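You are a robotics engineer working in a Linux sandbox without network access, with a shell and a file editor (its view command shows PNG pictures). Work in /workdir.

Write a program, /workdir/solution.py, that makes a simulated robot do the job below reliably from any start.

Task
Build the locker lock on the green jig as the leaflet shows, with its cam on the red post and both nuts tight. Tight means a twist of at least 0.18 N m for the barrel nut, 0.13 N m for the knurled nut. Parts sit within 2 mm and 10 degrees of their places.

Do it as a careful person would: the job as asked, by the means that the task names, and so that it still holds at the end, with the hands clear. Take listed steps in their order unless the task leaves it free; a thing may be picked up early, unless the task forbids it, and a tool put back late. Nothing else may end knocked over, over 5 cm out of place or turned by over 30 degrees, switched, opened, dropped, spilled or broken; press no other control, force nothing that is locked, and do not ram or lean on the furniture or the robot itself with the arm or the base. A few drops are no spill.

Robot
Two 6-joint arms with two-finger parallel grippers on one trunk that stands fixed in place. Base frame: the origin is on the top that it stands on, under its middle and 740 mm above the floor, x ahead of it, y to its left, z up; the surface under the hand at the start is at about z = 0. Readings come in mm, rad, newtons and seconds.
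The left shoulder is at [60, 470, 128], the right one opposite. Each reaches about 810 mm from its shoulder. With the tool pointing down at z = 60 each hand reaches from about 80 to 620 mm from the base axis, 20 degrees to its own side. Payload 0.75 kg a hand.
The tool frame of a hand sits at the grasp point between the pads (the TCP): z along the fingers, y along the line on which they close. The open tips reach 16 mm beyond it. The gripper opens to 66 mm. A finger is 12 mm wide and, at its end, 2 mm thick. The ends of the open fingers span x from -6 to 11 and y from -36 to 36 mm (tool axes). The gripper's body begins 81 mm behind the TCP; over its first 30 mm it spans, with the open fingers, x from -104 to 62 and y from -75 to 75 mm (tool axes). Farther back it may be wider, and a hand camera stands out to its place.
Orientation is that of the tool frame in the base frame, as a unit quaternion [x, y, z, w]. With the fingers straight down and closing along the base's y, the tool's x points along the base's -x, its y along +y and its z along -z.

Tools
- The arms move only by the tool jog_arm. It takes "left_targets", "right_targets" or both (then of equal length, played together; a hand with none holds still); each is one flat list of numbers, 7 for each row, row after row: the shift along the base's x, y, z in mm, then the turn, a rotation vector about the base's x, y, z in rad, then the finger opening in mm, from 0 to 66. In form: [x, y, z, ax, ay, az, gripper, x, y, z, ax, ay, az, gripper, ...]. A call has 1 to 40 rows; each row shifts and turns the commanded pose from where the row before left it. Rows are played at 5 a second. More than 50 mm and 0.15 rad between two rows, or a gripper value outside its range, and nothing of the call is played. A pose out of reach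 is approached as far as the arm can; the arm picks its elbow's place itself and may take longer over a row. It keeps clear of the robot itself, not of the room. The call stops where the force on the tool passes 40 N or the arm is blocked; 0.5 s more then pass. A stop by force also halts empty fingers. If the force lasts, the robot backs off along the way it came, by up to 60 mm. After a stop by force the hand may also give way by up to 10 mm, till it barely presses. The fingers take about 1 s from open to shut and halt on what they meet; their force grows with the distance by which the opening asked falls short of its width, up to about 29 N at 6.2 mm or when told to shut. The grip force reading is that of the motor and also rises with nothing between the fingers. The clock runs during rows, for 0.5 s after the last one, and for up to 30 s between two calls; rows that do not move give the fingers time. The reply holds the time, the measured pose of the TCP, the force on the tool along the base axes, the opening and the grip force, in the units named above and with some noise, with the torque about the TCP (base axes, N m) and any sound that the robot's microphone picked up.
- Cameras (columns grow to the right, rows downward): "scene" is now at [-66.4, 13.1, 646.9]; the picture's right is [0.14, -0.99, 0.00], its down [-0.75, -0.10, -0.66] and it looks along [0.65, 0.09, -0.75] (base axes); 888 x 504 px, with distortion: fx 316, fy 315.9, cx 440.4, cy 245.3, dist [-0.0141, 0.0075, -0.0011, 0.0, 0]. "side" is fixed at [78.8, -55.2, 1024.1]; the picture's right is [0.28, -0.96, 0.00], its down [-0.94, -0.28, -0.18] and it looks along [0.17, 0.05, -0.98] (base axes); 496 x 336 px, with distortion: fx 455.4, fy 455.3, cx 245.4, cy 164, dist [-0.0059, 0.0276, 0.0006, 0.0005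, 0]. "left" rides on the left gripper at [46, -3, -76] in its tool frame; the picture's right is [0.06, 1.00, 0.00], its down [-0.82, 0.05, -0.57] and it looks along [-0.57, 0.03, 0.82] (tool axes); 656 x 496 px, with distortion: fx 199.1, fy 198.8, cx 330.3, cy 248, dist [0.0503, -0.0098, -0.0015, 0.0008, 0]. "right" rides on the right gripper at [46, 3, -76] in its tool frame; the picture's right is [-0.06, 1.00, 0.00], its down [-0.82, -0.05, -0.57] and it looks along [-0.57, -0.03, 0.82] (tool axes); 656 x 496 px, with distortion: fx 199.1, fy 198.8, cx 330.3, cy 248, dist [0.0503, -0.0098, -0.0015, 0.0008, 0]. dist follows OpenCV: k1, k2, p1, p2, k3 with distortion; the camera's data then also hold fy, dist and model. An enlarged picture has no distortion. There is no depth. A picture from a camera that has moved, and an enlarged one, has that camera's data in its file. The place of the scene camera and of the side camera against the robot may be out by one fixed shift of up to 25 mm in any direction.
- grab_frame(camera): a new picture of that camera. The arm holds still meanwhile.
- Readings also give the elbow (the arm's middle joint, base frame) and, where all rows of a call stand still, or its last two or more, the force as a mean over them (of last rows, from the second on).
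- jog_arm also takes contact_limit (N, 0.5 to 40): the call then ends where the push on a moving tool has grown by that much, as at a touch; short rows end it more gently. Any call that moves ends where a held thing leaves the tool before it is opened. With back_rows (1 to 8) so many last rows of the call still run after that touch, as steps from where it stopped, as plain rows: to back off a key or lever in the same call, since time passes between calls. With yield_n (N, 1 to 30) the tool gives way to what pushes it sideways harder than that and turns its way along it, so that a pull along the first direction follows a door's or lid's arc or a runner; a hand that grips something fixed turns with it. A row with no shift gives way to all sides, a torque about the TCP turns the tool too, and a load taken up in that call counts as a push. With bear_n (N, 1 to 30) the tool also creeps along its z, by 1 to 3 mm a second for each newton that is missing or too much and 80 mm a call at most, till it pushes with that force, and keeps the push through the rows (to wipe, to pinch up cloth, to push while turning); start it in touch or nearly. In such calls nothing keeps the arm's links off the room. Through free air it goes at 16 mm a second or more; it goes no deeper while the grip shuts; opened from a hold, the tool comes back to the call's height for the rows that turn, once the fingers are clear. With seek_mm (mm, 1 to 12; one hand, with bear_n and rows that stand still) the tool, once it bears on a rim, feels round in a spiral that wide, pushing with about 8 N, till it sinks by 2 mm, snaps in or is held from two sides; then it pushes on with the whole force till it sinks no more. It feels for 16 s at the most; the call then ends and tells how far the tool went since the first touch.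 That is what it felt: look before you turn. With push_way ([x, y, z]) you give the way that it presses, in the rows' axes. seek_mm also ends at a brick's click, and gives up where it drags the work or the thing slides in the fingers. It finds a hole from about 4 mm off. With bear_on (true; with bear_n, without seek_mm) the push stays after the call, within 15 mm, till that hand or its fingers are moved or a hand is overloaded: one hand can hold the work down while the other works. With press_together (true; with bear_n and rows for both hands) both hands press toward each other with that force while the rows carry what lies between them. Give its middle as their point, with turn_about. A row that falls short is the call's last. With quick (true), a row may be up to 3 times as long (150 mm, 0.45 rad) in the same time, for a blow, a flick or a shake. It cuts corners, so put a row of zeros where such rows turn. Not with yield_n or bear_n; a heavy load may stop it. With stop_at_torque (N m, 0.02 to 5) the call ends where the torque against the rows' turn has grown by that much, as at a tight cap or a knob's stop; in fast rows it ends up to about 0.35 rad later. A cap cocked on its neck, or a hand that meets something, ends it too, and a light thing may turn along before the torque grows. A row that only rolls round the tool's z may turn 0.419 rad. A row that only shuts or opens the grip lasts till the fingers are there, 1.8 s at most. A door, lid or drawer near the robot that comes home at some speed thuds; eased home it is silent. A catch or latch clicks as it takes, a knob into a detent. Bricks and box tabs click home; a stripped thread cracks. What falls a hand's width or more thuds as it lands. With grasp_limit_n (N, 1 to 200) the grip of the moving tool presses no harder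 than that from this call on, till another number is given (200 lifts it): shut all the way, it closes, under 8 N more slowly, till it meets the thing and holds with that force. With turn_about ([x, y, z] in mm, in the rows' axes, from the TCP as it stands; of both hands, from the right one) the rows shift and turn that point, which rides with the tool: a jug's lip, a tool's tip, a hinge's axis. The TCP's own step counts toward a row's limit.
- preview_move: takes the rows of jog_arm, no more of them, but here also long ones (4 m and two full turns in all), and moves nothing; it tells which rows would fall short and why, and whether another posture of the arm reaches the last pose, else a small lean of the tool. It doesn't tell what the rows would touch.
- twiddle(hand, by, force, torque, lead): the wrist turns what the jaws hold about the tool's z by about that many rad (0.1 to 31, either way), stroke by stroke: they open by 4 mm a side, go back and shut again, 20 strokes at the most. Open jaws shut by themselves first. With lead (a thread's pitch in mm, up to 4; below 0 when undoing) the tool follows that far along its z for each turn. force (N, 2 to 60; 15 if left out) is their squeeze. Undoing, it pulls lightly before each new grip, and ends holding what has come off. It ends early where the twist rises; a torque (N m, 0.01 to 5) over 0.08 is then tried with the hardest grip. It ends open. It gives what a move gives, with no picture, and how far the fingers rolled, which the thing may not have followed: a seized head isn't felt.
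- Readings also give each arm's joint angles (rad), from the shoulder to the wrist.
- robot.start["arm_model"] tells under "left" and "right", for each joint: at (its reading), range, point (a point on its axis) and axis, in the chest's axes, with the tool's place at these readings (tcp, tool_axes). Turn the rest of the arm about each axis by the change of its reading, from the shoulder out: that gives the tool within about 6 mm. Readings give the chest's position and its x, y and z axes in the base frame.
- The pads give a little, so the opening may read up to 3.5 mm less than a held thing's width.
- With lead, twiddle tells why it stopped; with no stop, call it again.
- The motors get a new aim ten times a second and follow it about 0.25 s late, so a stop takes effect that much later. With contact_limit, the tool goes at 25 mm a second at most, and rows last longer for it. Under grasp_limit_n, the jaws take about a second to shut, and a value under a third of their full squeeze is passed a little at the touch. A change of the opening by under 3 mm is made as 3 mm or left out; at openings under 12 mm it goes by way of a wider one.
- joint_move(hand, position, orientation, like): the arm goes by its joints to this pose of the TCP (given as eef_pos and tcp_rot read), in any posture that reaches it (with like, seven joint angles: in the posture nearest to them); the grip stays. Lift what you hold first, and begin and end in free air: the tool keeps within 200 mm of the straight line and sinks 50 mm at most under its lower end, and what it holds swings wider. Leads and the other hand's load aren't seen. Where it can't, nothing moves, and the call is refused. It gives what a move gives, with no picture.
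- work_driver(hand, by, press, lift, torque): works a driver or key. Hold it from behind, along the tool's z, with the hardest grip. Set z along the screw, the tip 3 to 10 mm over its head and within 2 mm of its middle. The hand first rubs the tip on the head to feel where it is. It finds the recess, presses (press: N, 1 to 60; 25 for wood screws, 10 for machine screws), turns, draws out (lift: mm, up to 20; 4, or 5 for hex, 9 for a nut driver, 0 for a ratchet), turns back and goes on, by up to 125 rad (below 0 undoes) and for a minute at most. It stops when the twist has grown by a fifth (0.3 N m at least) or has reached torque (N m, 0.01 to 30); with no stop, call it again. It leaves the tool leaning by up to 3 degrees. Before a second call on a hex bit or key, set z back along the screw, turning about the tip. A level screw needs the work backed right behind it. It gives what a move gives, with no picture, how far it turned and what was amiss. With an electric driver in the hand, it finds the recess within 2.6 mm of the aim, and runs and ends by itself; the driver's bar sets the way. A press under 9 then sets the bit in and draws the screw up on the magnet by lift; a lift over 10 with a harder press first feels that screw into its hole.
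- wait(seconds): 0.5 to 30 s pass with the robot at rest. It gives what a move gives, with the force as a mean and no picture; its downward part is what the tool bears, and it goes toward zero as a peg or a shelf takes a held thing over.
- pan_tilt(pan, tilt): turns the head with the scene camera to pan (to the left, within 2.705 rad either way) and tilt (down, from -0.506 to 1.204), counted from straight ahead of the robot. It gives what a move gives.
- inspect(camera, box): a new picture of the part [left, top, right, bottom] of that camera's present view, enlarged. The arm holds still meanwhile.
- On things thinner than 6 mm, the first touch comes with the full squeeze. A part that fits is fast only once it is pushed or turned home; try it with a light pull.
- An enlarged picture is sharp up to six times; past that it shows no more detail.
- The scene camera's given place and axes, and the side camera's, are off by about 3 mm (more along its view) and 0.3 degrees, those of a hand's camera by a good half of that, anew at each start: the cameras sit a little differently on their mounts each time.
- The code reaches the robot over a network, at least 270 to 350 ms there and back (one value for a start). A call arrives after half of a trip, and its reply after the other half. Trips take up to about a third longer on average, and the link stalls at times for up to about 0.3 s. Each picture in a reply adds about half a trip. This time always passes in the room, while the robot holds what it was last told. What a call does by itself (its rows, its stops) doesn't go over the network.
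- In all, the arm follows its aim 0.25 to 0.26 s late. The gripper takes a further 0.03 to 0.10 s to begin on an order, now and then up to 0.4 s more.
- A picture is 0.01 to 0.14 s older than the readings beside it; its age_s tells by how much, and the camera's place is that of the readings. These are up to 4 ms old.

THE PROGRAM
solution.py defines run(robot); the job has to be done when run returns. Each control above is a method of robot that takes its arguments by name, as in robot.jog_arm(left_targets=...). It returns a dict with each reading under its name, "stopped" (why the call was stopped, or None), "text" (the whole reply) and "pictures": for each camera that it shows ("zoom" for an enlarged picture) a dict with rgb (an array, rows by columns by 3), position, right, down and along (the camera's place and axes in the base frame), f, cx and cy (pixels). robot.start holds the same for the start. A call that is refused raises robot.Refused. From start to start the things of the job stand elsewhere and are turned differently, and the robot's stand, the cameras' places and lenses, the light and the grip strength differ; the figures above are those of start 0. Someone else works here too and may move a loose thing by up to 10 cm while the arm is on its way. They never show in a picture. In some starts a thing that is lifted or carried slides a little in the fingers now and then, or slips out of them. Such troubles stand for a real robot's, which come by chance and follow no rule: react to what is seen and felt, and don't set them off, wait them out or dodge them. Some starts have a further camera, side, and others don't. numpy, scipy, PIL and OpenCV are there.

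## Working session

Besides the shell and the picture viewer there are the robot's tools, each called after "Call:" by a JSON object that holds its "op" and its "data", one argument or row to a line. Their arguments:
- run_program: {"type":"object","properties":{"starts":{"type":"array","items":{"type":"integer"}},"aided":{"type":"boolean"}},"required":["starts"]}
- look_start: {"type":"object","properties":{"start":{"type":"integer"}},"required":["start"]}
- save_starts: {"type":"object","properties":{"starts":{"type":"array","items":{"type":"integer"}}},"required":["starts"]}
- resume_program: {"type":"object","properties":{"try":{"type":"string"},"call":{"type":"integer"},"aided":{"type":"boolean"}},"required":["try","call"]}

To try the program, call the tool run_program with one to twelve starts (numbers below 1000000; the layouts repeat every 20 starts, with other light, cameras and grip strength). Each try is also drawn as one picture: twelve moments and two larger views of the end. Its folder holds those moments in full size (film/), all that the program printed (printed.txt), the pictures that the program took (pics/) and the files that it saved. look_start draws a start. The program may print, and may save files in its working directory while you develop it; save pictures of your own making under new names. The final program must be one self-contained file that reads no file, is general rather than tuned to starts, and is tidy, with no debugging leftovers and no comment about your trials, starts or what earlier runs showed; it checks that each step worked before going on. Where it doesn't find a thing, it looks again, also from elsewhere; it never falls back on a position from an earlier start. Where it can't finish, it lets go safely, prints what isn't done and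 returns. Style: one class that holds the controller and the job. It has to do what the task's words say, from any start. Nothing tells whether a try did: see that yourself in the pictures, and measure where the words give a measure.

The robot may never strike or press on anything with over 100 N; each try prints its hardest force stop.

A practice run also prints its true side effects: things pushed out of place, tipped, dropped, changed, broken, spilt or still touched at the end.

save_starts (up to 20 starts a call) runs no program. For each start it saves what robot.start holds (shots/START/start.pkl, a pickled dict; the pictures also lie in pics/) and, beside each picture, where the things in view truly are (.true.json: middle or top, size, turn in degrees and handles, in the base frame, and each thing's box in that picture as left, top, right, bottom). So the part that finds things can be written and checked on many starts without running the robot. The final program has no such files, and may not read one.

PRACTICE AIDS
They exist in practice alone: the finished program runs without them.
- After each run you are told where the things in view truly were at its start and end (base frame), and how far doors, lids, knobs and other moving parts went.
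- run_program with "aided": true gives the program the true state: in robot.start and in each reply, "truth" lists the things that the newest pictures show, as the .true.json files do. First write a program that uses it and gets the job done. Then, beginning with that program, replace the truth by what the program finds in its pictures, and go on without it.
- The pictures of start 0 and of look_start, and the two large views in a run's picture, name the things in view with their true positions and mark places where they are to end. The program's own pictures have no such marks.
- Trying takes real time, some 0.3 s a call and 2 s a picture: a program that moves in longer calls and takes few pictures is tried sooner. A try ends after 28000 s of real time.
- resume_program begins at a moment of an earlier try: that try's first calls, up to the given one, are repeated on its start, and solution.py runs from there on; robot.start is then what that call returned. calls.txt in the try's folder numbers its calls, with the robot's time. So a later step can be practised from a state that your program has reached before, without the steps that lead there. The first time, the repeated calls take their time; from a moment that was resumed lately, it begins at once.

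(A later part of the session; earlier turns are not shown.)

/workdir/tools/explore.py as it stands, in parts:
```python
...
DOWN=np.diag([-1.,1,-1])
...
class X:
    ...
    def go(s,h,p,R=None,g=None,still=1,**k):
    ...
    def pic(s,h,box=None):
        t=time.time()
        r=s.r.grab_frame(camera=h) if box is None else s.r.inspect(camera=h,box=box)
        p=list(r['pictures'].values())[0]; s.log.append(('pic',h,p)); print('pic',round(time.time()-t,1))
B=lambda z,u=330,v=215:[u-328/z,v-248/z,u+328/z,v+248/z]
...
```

View /tmp/a.png

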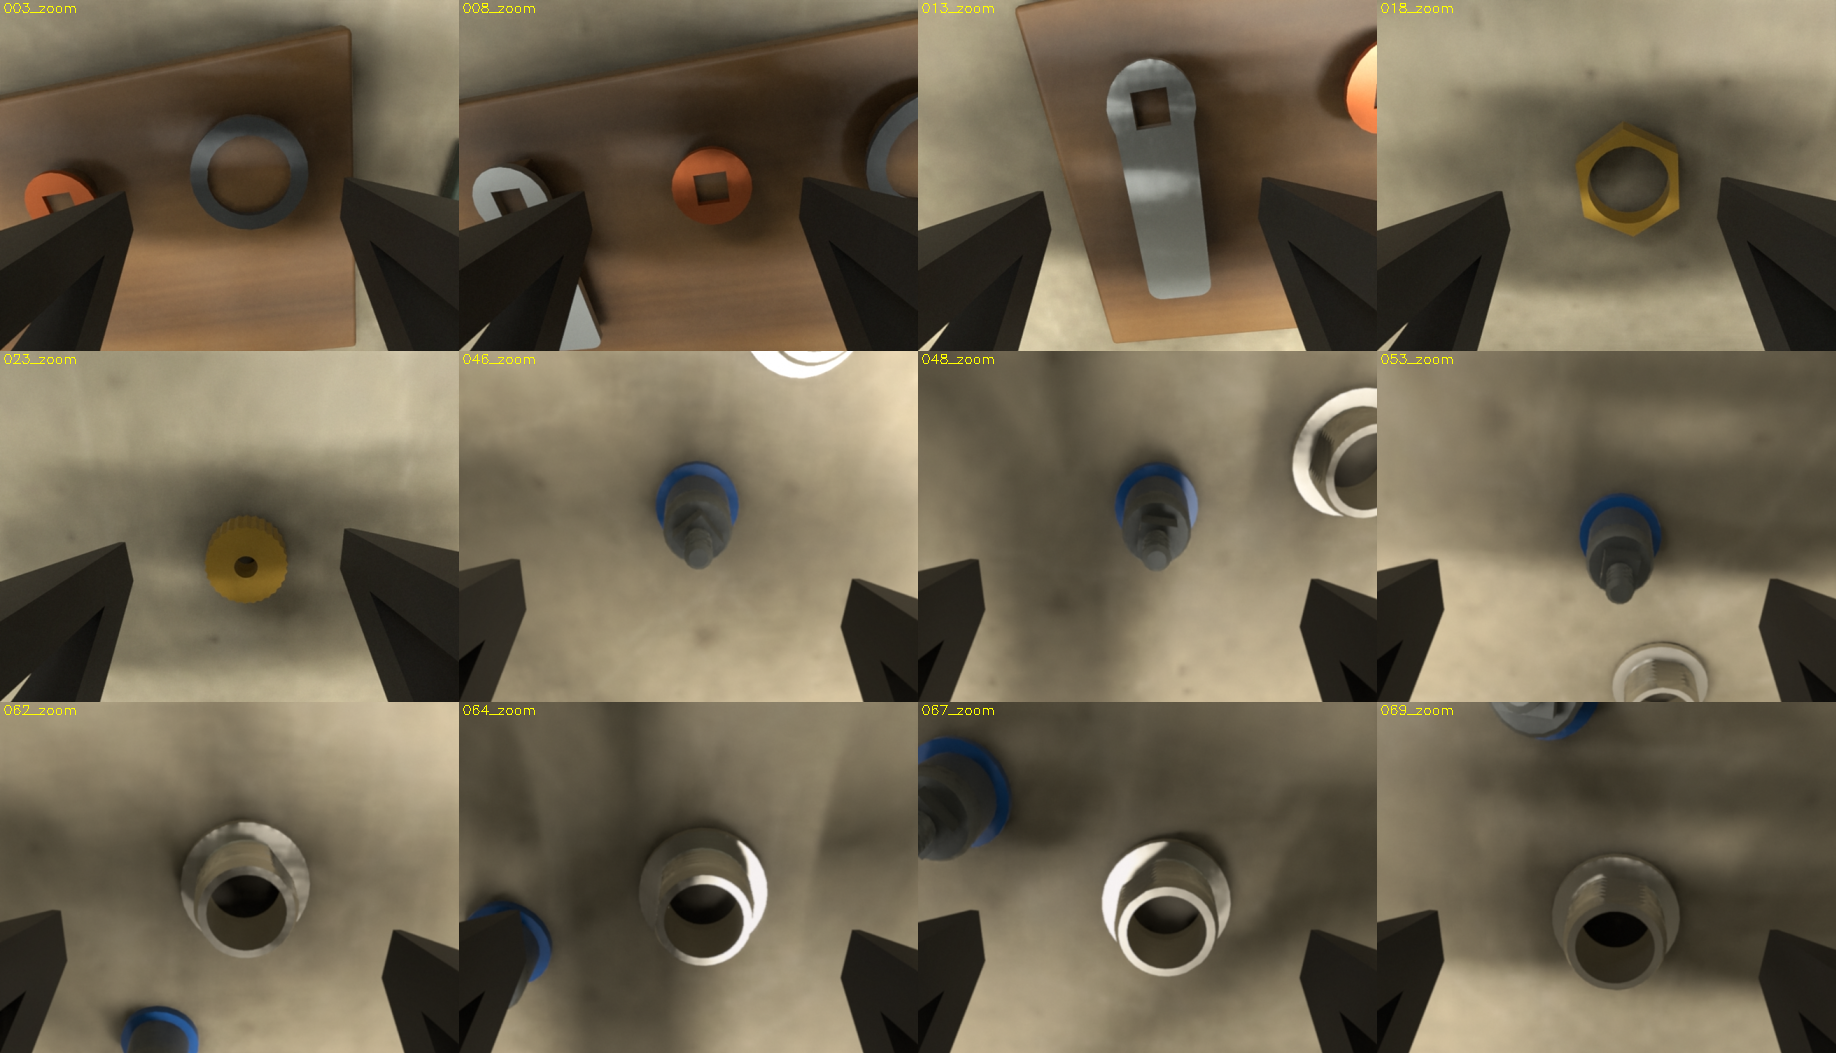

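View /tmp/b.png

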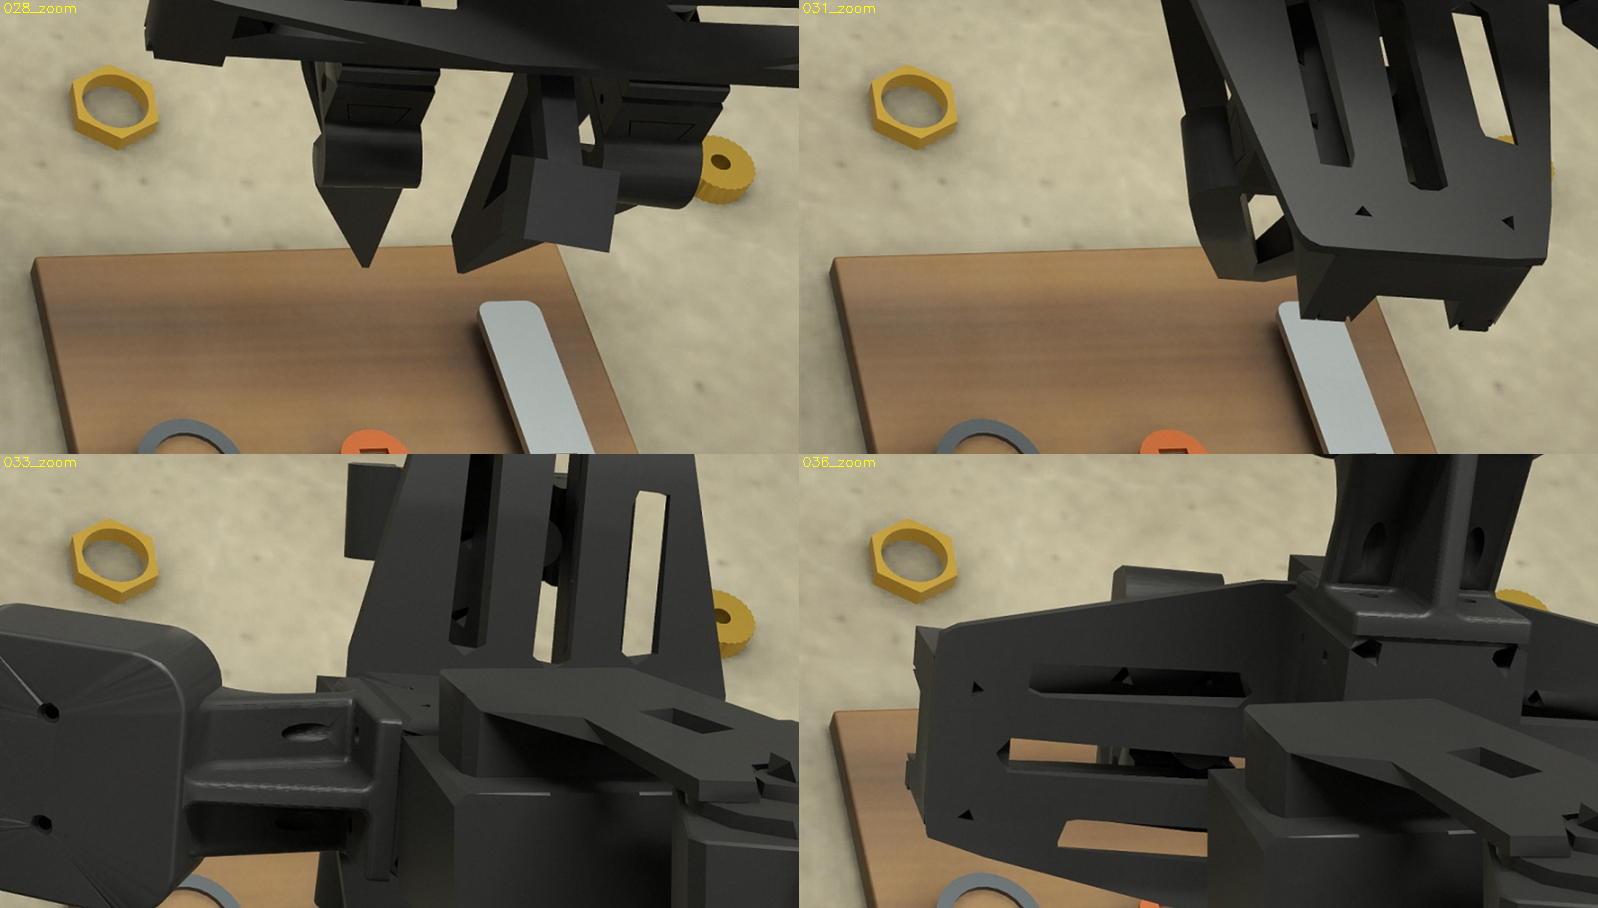

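```bash
cd /workdir; cat >> tools/explore.py <<'E'
class Kin:
    def __init__(s,start,h):
        m=start['arm_model'][h]; s.i=[0,1,3,4,5,6]
        s.q0=np.array(m['at'])[s.i]; s.P=np.array(m['point'])[s.i]+start['chest position']; s.A=np.array(m['axis'])[s.i]; s.A/=np.linalg.norm(s.A,axis=1)[:,None]
        s.t=np.array(m['tcp'])+start['chest position']; s.R=Rot.from_matrix(np.array(m['tool_axes']).T).as_matrix()
    def fk(s,q):
        R=np.eye(3);t=np.zeros(3);ax=[];pt=[]
        for a,p,d in zip(s.A,s.P,q-s.q0):
            ax.append(R@a);pt.append(R@p+t)
            r=Rot.from_rotvec(a*d).as_matrix(); t=t+R@(p-r@p); R=R@r
        p=R@s.t+t; ax=np.array(ax)
        return p,R@s.R,np.vstack([np.cross(ax,p-np.array(pt)).T,ax.T])
    def ik(s,p,R,q):
        q=np.array(q,float)
        for _ in range(12):
            a,b,J=s.fk(q); q+=np.linalg.solve(J,np.r_[p-a,Rot.from_matrix(R@b.T).as_rotvec()])
        return q
E
python3 - <<'E'
import sys; sys.path.insert(0,'/workdir/tools')
from explore import *
np.set_printoptions(suppress=True,linewidth=200)
st=pickle.load(open('shots/0/start.pkl','rb'))
K={h:Kin(st,h) for h in ('left','right')}
for l in pickle.load(open('runs/004_start0/log.pkl','rb')):
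    if l[0]!='go':continue
    _,h,p,R,r=l; k=K[h]; q=np.array(r[h+'_joint angles'])[k.i]
    a,b,J=k.fk(q); qc=k.ik(p,R,q)
    tau=J.T@np.r_[np.array(r[h+'_force'])/1000,r[h+'_wrist_torque']]
    print(h[0],(a-r[h+'_eef_pos']).round(1),np.degrees(Rot.from_matrix(b@Rot.from_quat(r[h+'_tcp_rot']).as_matrix().T).as_rotvec()).round(1),((qc-q)*1000).round(),tau.round(2))
E
```

```text
l [-0.2 -0.1  0.3] [-0.   0.1  0.1] [ -2.  -5.   6.  -1. -14.  -2.] [ 0.02 -0.39 -4.54  0.1  -2.41  0.02]
r [-0.4  0.  -0.2] [-0. -0. -0.] [-1.  8. -3. -2. -9. -2.] [-0.55 -0.89 -2.94 -0.2  -1.28 -0.01]
r [ 0.4  0.4 -0.1] [-0.  -0.1  0. ] [ 10.   8.  -4. -25. -19.  21.] [ 0.55  1.26  3.55  0.11  1.47 -0.01]
r [-0.   0.3  0.3] [0.1 0.  0. ] [-3. -3. -5.  1. -6.  3.] [ 0.09  0.56 -3.62 -0.08 -2.43 -0.08]
r [0.1 0.6 0. ] [ 0.  -0.   0.2] [ 12.  -2.  -2. -24. -23.  19.] [0.06 1.85 2.4  0.13 0.35 0.06]
r [-0.  -0.   0.4] [-0. -0.  0.] [-8. -3. -5. -1. -9. -1.] [ 0.42  0.14 -3.87  0.35 -2.2   0.05]
r [-0.3 -0.2 -0.1] [-0.1  0.1 -0. ] [  9.   2.   1. -24. -30.  20.] [ 0.27  1.17  1.69 -0.01  0.19 -0.06]
r [ 0.4 -0.4 -0. ] [ 0.1  0.  -0. ] [  3.  22. -27.  -4.  12.   6.] [-0.53 -0.26  1.88 -0.08  1.73  0.03]
r [-0.3 -0.1 -0. ] [-0.   0.1  0.1] [  5.   8.  -1. -20. -25.  11.] [0.13 1.47 5.2  0.01 3.15 0.04]
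r [-0.3 -0.3 -0.1] [-0.1  0.1  0.1] [  5.  -5. -10. -17.  -9.  23.] [ 0.01  0.4  -3.99  0.12 -2.46  0.01]
r [0.3 0.2 0.3] [ 0.1 -0.1  0.1] [ 10.  -2.   8. -24. -36.  19.] [-0.05  0.84  1.72  0.    0.73  0.04]
r [-0.4  0.   0.5] [-0.  -0.1  0.1] [ 5. -3. -6.  1.  3.  3.] [-0.19  2.14  2.85 -0.01  0.43 -0.03]
r [-0.3  0.3  0.1] [0.1 0.  0. ] [ 10.  -3.  13. -21. -26.  10.] [-0.01  1.41  3.74 -0.15  1.49  0.01]
r [-0.2  0.1 -0.3] [-0.1  0.   0. ] [ 12. -10.  22. -36.  -7.  49.] [ 1.45  0.51 -3.24 -0.6  -2.33  0.03]
r [-0.4  0.3  0.1] [-0.  -0.   0.1] [-2. -4.  1.  5. -1. 18.] [ 0.51  0.99 -1.36 -0.24 -1.72  0.01]
r [-0.1  0.1  0.3] [ 0.  -0.  -0.1] [ 5. 27. -3. -5. -6.  8.] [0.48 0.68 3.59 0.26 1.46 0.03]
l [0.2 0.  0.1] [ 0.1 -0.  -0.1] [ -9.  35.  -2.   4. -15. -10.] [-0.49 -1.74 -2.59 -0.22 -0.39  0.04]
l [-0.1 -0.   0. ] [-0.   0.   0.1] [-11.  34.  -4.   4. -13. -12.] [-0.32 -1.22 -1.45 -0.1  -0.11  0.03]
l [-0.4  0.1 -0.5] [ 0. -0.  0.] [ 11.  14.   5. -24. -43.  24.] [0.34 1.01 4.05 0.23 1.7  0.07]
l [-0.1  0.2 -0.4] [-0.  -0.  -0.1] [ 17.  14.   5. -23. -27.  29.] [-0.56 -0.86 -3.03 -0.19 -1.16  0.04]
l [-0.1  0.3  0.3] [-0.  -0.  -0.1] [  7.  16.  -2. -12. -19.  14.] [-0.14  0.13 -1.63  0.01 -1.02  0.04]
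l [ 0.1  0.4 -0.1] [ 0.1  0.  -0. ] [ -4.  16.  -6.   6. -12.  -5.] [-0.32  0.29 -1.4  -0.12 -1.36  0.05]
l [-0.1  0.5 -0.2] [ 0. -0. -0.] [ -5.  39.  -7.   6. -17.  -8.] [ 0.47 -0.79 -0.15  0.27  0.61  0.01]
l [0.1 0.1 0.1] [-0. -0. -0.] [ -5.  39.  -7.   6. -16.  -8.] [ 0.16 -0.93 -0.33  0.13  0.54  0.01]
l [-0.1 -0.1 -0.1] [-0.1  0.  -0.1] [ 10.  20.   2. -20. -45.  24.] [ 0.21  0.87  4.35  0.01  2.02 -0.02]
l [-0.3  0.2  0.2] [0.  0.1 0. ] [ 14.  20.   3. -24. -35.  32.] [-0.46 -0.76 -1.38 -0.21 -0.21 -0.01]
l [-0.1  0.5 -0.2] [ 0. -0. -0.] [ 10.  20.  -4. -17. -16.  26.] [-0.47 -0.39 -2.12 -0.22 -1.14 -0.01]
l [-0.  -0.   0.2] [-0.  -0.  -0.1] [ 3. 20. -9. -1. -9.  9.] [-0.17  0.18 -1.58 -0.07 -1.25 -0.01]
```

```bash
cd /workdir; cat > solution.py <<'E'
import sys; sys.path.insert(0,'/workdir/tools')
from explore import *
def run(robot):
    x=X(robot); h='right'; k=Kin(robot.start,h)
    x.cmd[h]=(x.cmd[h][0],DOWN)
    x.go('left',[280,260,200],DOWN)
    x.go(h,[318,-15,90],DOWN); x.pic(h,B(2,330,170))
    for i in range(3): x.go(h,[318,-15,90],DOWN); x.pic(h,B(2,330,170))
    q=k.ik(*x.cmd[h],np.array(x.last[h+'_joint angles'])[k.i])
    for j,st in enumerate((.003,.004,.004,.006,.006,.006)):
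        for d in [1]*4+[-1]*8+[1]*4:
            q[j]+=d*st; p,R,_=k.fk(q); x.go(h,p,R,still=0); x.pic(h,B(2,330,170))
    for a in range(3):
        for d in [1]*4+[-1]*8+[1]*4:
            p=x.cmd[h][0].copy(); p[a]+=d*1.5; x.go(h,p,still=0); x.pic(h,B(2,330,170))
    pickle.dump(x.log,open('log.pkl','wb'))
    print('\n'*60+'.'*3000)
E
```

```text
(no output)
```

Call:
{"op": "run_program", "data": {
  "starts": [0]
}}

```text
start 0: the program ran to its end; ended at 233 s after 297 calls; force stops 0; side effects: none; picture: runs/005_start0/film.png
truly, at the start (base frame, mm): locker plug middle [173.0, 222.0, 17.0], turned -6.0 degrees; threaded barrel middle [219.0, 237.0, 9.0], turned 173.0 degrees; door plate middle [337.0, 238.0, 21.0], turned -112.0 degrees; large washer middle [277.0, -140.0, 20.0], turned -80.0 degrees; drive washer middle [287.0, -194.0, 20.0], turned -80.0 degrees; locking cam middle [315.0, -245.0, 21.0], turned -80.0 degrees; barrel nut middle [420.0, -125.0, 4.0], turned -144.0 degrees; knurled nut middle [421.0, -323.0, 5.0], turned -96.0 degrees; washer board middle [312.0, -190.0, 10.0], turned -80.0 degrees; leaflet middle [594.0, -98.0, 133.0], turned -82.0 degrees; locker parts board middle [363.0, 228.0, 10.0], turned -112.0 degrees
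truly, at the end (base frame, mm): locker plug middle [173.0, 222.0, 17.0], turned -6.0 degrees; threaded barrel middle [219.0, 237.0, 9.0], turned 173.0 degrees; door plate middle [337.0, 238.0, 21.0], turned -112.0 degrees; large washer middle [277.0, -140.0, 20.0], turned -80.0 degrees; drive washer middle [287.0, -194.0, 20.0], turned -80.0 degrees; locking cam middle [315.0, -245.0, 21.0], turned -80.0 degrees; barrel nut middle [420.0, -125.0, 4.0], turned -144.0 degrees; knurled nut middle [421.0, -323.0, 5.0], turned -96.0 degrees; washer board middle [312.0, -190.0, 10.0], turned -80.0 degrees; locker parts board middle [363.0, 228.0, 10.0], turned -112.0 degrees; leaflet middle [594.0, -98.0, 133.0], turned -82.0 degrees; sealed carton middle [670.0, 424.0, 98.0], turned -99.0 degrees
.........................................................................................................................................................................................................................................................................................................................................................................................................................................................................................................................................................................................................................................................................................................................................................................................................................................................................................................................................................................................................................................................................................................................................................................................................................................................................................................................................................................................................................................................................................................................................................................................................................................................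..........................................................................................................................................................................................................................................................................................................................................................................................................................................................................................................................................................................................................................................................................................................................................................................................................................................................................................................................................
```

```bash
cd /workdir; python3 - <<'E'
import sys; sys.path.insert(0,'/workdir/tools')
from explore import *
np.set_printoptions(suppress=True,linewidth=200)
st=pickle.load(open('shots/0/start.pkl','rb'))
h='right';k=Kin(st,h)
L=pickle.load(open('runs/005_start0/log.pkl','rb'))[1:]
c=st['pictures'][h]; Rc=np.array([c['right'],c['down'],c['along']]).T
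Rtc=k.R.T@Rc; ptc=k.R.T@(c['position']-k.t); print(Rtc,ptc)
Q=[];QC=[];P=[];PC=[];F=[]
for l,pc in zip(L[::2],L[1::2]):
    _,h,p,R,r=l; q=np.array(r[h+'_joint angles'])[k.i]; c=pc[2]
    Rm=np.array([c['right'],c['down'],c['along']]).T@Rtc.T; pm=c['position']-Rm@ptc
    Q.append(k.ik(pm,Rm,q)); QC.append(k.ik(p,R,q)); P.append(pm);PC.append(p);F.append(r[h+'_force'])
Q,QC,P,PC,F=map(np.array,(Q,QC,P,PC,F))
print(((QC-Q)[:4]*1000).round(1))
for j in range(6):
    s=slice(3+16*j,20+16*j); print(j,'cmd',((QC[s,j]-QC[s,j][0])*1000).round(1),'\n  q',((Q[s,j]-QC[s,j][0])*1000).round(1),'\n  others',((QC-Q)[s][-1]*1000).round(1))
for j in range(3):
    s=slice(99+16*j,116+16*j); print(j,'cmd',((PC[s,j]-PC[s,j][0])).round(1),'\n',((P[s]-PC[s][0])).round(1).T,'\n',F[s].round(0).T)
E
```

```text
[[-0.0595327  -0.81668961 -0.57401193]
 [ 0.99824246 -0.04822705 -0.03490943]
 [ 0.00088303 -0.57497955  0.81814522]] [ 46.45033849   3.07163114 -76.19022993]
[[  2.   15.7 -14.8  -1.6  -7.1   2. ]
 [  1.7  15.1 -13.7  -1.5  -6.7   2. ]
 [  1.5  14.7 -13.2  -1.4  -6.    2. ]
 [  1.5  14.2 -12.   -1.5  -6.5   2.4]]
0 cmd [  0.   3.   6.   9.  12.   9.   6.   3.  -0.  -3.  -6.  -9. -12.  -9.  -6.  -3.   0.] 
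  q [ -1.5   0.8   3.4   7.2   9.2   9.3   9.3   6.9   2.3  -1.1  -3.8  -5.8 -10.4 -10.6 -11.   -5.9  -1.9] 
  others [  1.9   6.2 -11.7  -0.1  -0.3  -1.7]
1 cmd [  0.   4.   8.  12.  16.  12.   8.   4.   0.  -4.  -8. -12. -16. -12.  -8.  -4.   0.] 
  q [-6.2 -6.  -5.6 -4.3  5.2  5.3  5.3  5.4  6.   6.4  5.5  4.5  4.   3.3  3.8  3.5  2.9] 
  others [  0.1  -2.9 -10.8   3.1   0.3  -2.9]
2 cmd [  0.   4.   8.  12.  16.  12.   8.   4.   0.  -4.  -8. -12. -16. -12.  -8.  -4.   0.] 
  q [10.8  8.1  8.  18.3 23.3 23.6 18.4 13.4  9.2  8.7 -1.1 -2.2 -8.4 -9.5 -6.9  3.7  9.8] 
  others [-0.5 -1.9 -9.8  0.4 -2.9 -3. ]
3 cmd [  0.   6.  12.  18.  24.  18.  12.   6.   0.  -6. -12. -18. -24. -18. -12.  -6.   0.] 
  q [ -0.4   7.1   7.3  14.9  22.   21.4  14.5   6.8   6.7  -0.8  -8.8 -15.7 -22.6 -21.8 -13.4  -7.   -6.9] 
  others [-0.6 -1.8 -9.5  6.9 -3.8 -2.4]
4 cmd [  0.   6.  12.  18.  24.  18.  12.   6.   0.  -6. -12. -18. -24. -18. -12.  -6.  -0.] 
  q [  3.8   6.1   6.2  16.6  26.3  26.5  11.8  11.8  10.1   9.1  -8.5  -8.9 -12.5 -15.2 -12.9 -12.   -3. ] 
  others [ -0.5  -1.1 -15.8   0.1   3.   -2.3]
5 cmd [  0.   6.  12.  18.  24.  18.  12.   6.   0.  -6. -12. -18. -24. -18. -12.  -6.  -0.] 
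  q [  2.3   2.3   8.5  12.1  17.5  17.7  17.6  14.7   8.   -2.8  -8.4  -8.5 -17.1 -17.2 -10.7  -4.6  -4.6] 
  others [ -0.4  -0.4 -13.6   2.1  -2.    4.6]
0 cmd [ 0.   1.5  3.   4.5  6.   4.5  3.   1.5  0.  -1.5 -3.  -4.5 -6.  -4.5 -3.  -1.5  0. ] 
 [[-1.7 -1.6 -0.1  1.2  3.3  3.4  3.3  1.9  0.6 -0.8 -3.  -4.1 -5.5 -5.7 -5.5 -4.9 -3.6]
 [-3.4 -3.2 -2.6 -3.2 -3.3 -3.2 -3.2 -2.6 -3.  -3.8 -3.7 -4.  -3.4 -3.4 -3.2 -3.3 -2. ]
 [-4.2 -4.1 -2.3 -1.9 -1.1 -1.  -1.  -1.5 -2.4 -4.3 -6.4 -8.4 -8.5 -8.4 -8.  -7.6 -5.5]] 
 [[ -0.  -6.  -7.  -8.  -8.  -2.  -2.   4.   5.   7.   8.   9.   5.   1.  -5.  -5.  -6.]
 [ -0. -10. -12. -13. -14.  -3.  -6.   9.   7.  10.  12.  15.   8.   0.  -8.  -9. -10.]
 [ -0.  -3.  -4.  -4.  -4.   0.   0.   3.   2.   4.   3.   2.   0.  -2.  -4.  -5.  -5.]]
1 cmd [ 0.   1.5  3.   4.5  6.   4.5  3.   1.5  0.  -1.5 -3.  -4.5 -6.  -4.5 -3.  -1.5  0. ] 
 [[ -3.6  -2.7  -2.   -1.6  -0.8  -0.8  -1.6  -2.   -3.2  -2.9  -2.6  -2.6  -2.7  -2.7  -1.7  -1.6  -0.7]
 [ -2.   -0.6   0.4   1.6   2.7   3.    1.6   0.5  -1.8  -2.9  -3.9  -6.5  -8.1  -8.2  -6.4  -6.1  -4.6]
 [ -5.5  -2.1   0.6   2.9   2.7   2.7   0.7  -1.8  -6.2  -8.1  -9.  -12.9 -14.5 -14.2 -12.  -10.6  -7.6]] 
 [[ -6.  -9. -10. -10. -11.  -5.   5.   5.   7.   7.   9.  10.  11.   5.  -4.  -2.  -5.]
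 [-10. -15. -17. -18. -19.  -8.   7.  10.  12.  14.  15.  18.  20.   8.  -6.  -8.  -9.]
 [ -5.  -4.  -3.  -4.  -4.   0.   4.   4.   2.   2.   2.   1.   1.  -3.  -6.  -6.  -5.]]
2 cmd [ 0.   1.5  3.   4.5  6.   4.5  3.   1.5  0.  -1.5 -3.  -4.5 -6.  -4.5 -3.  -1.5  0. ] 
 [[-0.7 -0.3 -0.6 -0.8 -0.9 -1.1 -1.2 -0.8 -1.2 -1.2 -0.9 -0.7 -0.4 -0.5 -0.6 -0.6 -1.2]
 [-4.6 -3.8 -4.  -4.4 -4.6 -4.3 -4.3 -3.4 -3.4 -3.4 -2.7 -2.2 -1.6 -1.8 -1.9 -1.9 -2.8]
 [-7.6 -4.8 -4.4 -3.9 -3.4 -2.7 -2.7 -3.  -3.8 -4.  -4.4 -4.8 -5.1 -5.4 -5.3 -5.1 -5.2]] 
 [[ -5.  -5.  -4.  -4.  -2.   1.   0.   7.   8.   3.   4.   2.   5.  -2.  -2.  -2.  -5.]
 [ -9. -11.  -7.  -8.  -6.  -2.   0.  11.  10.   4.   8.   3.   8.  -6.  -4.  -3. -10.]
 [ -5.  -6.  -4.  -5.  -5.  -2.  -0.   3.   3.   2.   3.   3.   5.  -0.  -1.  -2.  -4.]]
```

```bash
cd /workdir; python3 - <<'E'
import json,numpy as np
np.set_printoptions(suppress=True,precision=1)
def cam(n):
    c=json.load(open(f'runs/002_start0/pics/{n}_zoom.json')); R=np.array([c['right'],c['down'],c['along']]).T
    def up(u,v,z):
        d=R@[(u-c['cx'])/c['f'],(v-c['cy'])/c['f'],1]; p=np.array(c['position']); return p+d*(z-p[2])/d[2]
    return up
up=cam('010')
for n,a in dict(c1=(219,89,8),c2=(681,140,8),c3=(678,462,8),c4=(174,399,8),b1=(255,113,11),b2=(642,158,11),b3=(637,415,11),b4=(220,362,11),postb1=(422,155,8),postb2=(469,160,8),bl1=(240,314,8),bl2=(288,319,8),br1=(575,356,8),br2=(625,361,8),pedfront=(435,335,8)).items(): print(n,up(*a))
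for z in (50,53,56): print('post',z,up(433,71,z),up(482,76,z),up(485,48,z),up(436,43,z))
for z in (30,33,36): print('block',z,up(243,265,z),up(293,271,z),up(302,186,z),up(253,180,z))
for z in (40,43,46): print('pin',z,up(273,207,z),up(618,248,z),up(443,233,z))
for z in (25,28,31): print('ped',z,up(438,296,z),up(392,254,z),up(487,262,z),up(442,218,z))
up=cam('012')
for a in [(276,210),(518,336),(356,280),(433,265)]: print(up(*a,22.5))
E
P=runs/003_start0/pics; python3 - <<'E'
import cv2,numpy as np
def crop(f,x,y,w,h,s): 
    i=cv2.imread(f)[y:y+h,x:x+w]; i=(255*(i/255.)**.7).astype(np.uint8); return cv2.resize(i,(600,600),interpolation=cv2.INTER_CUBIC)
P='/workdir/runs/002_start0/pics/'
a=[crop(P+'011_zoom.png',340,305,160,160,4),crop(P+'011_zoom.png',335,75,170,170,4),crop(P+'010_zoom.png',380,205,120,120,5),crop(P+'003_zoom.png',230,195,100,100,5),crop(P+'003_zoom.png',645,150,100,100,5),crop(P+'005_zoom.png',210,250,150,150,5)]
cv2.imwrite('/tmp/a.png',np.vstack([np.hstack(a[:3]),np.hstack(a[3:])]))
E
```

```text
c1 [380.   58.6   8. ]
c2 [380.8 -80.1   8. ]
c3 [275.3 -80.    8. ]
c4 [275.1  58.    8. ]
b1 [370.8  46.6  11. ]
b2 [370.7 -68.3  11. ]
b3 [286.2 -68.4  11. ]
b4 [286.5  46.6  11. ]
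postb1 [364.8  -4.    8. ]
postb2 [364.9 -18.    8. ]
bl1 [304.1  43.1   8. ]
bl2 [304.4  29.5   8. ]
br1 [303.8 -51.3   8. ]
br2 [304.2 -65.1   8. ]
pedfront [305. -12.   8.]
post 50 [365.3  -3.9  50. ] [365.5 -17.8  50. ] [375.4 -18.1  50. ] [375.2  -4.1  50. ]
post 53 [363.1  -3.8  53. ] [363.3 -17.7  53. ] [373.2 -18.   53. ] [373.  -4.  53.]
post 56 [361.   -3.8  56. ] [361.2 -17.5  56. ] [371.  -17.8  56. ] [370.8  -3.9  56. ]
block 30 [306.8  43.1  30. ] [306.8  29.1  30. ] [334.7  29.5  30. ] [334.8  43.5  30. ]
block 33 [304.9  42.9  33. ] [305.   29.1  33. ] [332.8  29.5  33. ] [332.8  43.4  33. ]
block 36 [303.1  42.8  36. ] [303.1  29.   36. ] [330.8  29.4  36. ] [330.9  43.2  36. ]
pin 40 [320.3  36.5  40. ] [320.3 -58.6  40. ] [318.4 -10.8  40. ]
pin 43 [318.4  36.4  43. ] [318.4 -58.2  43. ] [316.5 -10.6  43. ]
pin 46 [316.4  36.3  46. ] [316.5 -57.9  46. ] [314.6 -10.5  46. ]
ped 25 [307.4 -11.3  25. ] [319.1   2.3  25. ] [320.2 -24.2  25. ] [332.8 -10.7  25. ]
ped 28 [305.6 -11.2  28. ] [317.2   2.4  28. ] [318.3 -24.   28. ] [330.9 -10.6  28. ]
ped 31 [303.8 -11.1  31. ] [315.4   2.5  31. ] [316.5 -23.8  31. ] [329.  -10.5  31. ]
[358.3 287.9  22.5]
[322.9 200.2  22.5]
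[335.9 254.9  22.5]
[344.7 232.9  22.5]
```

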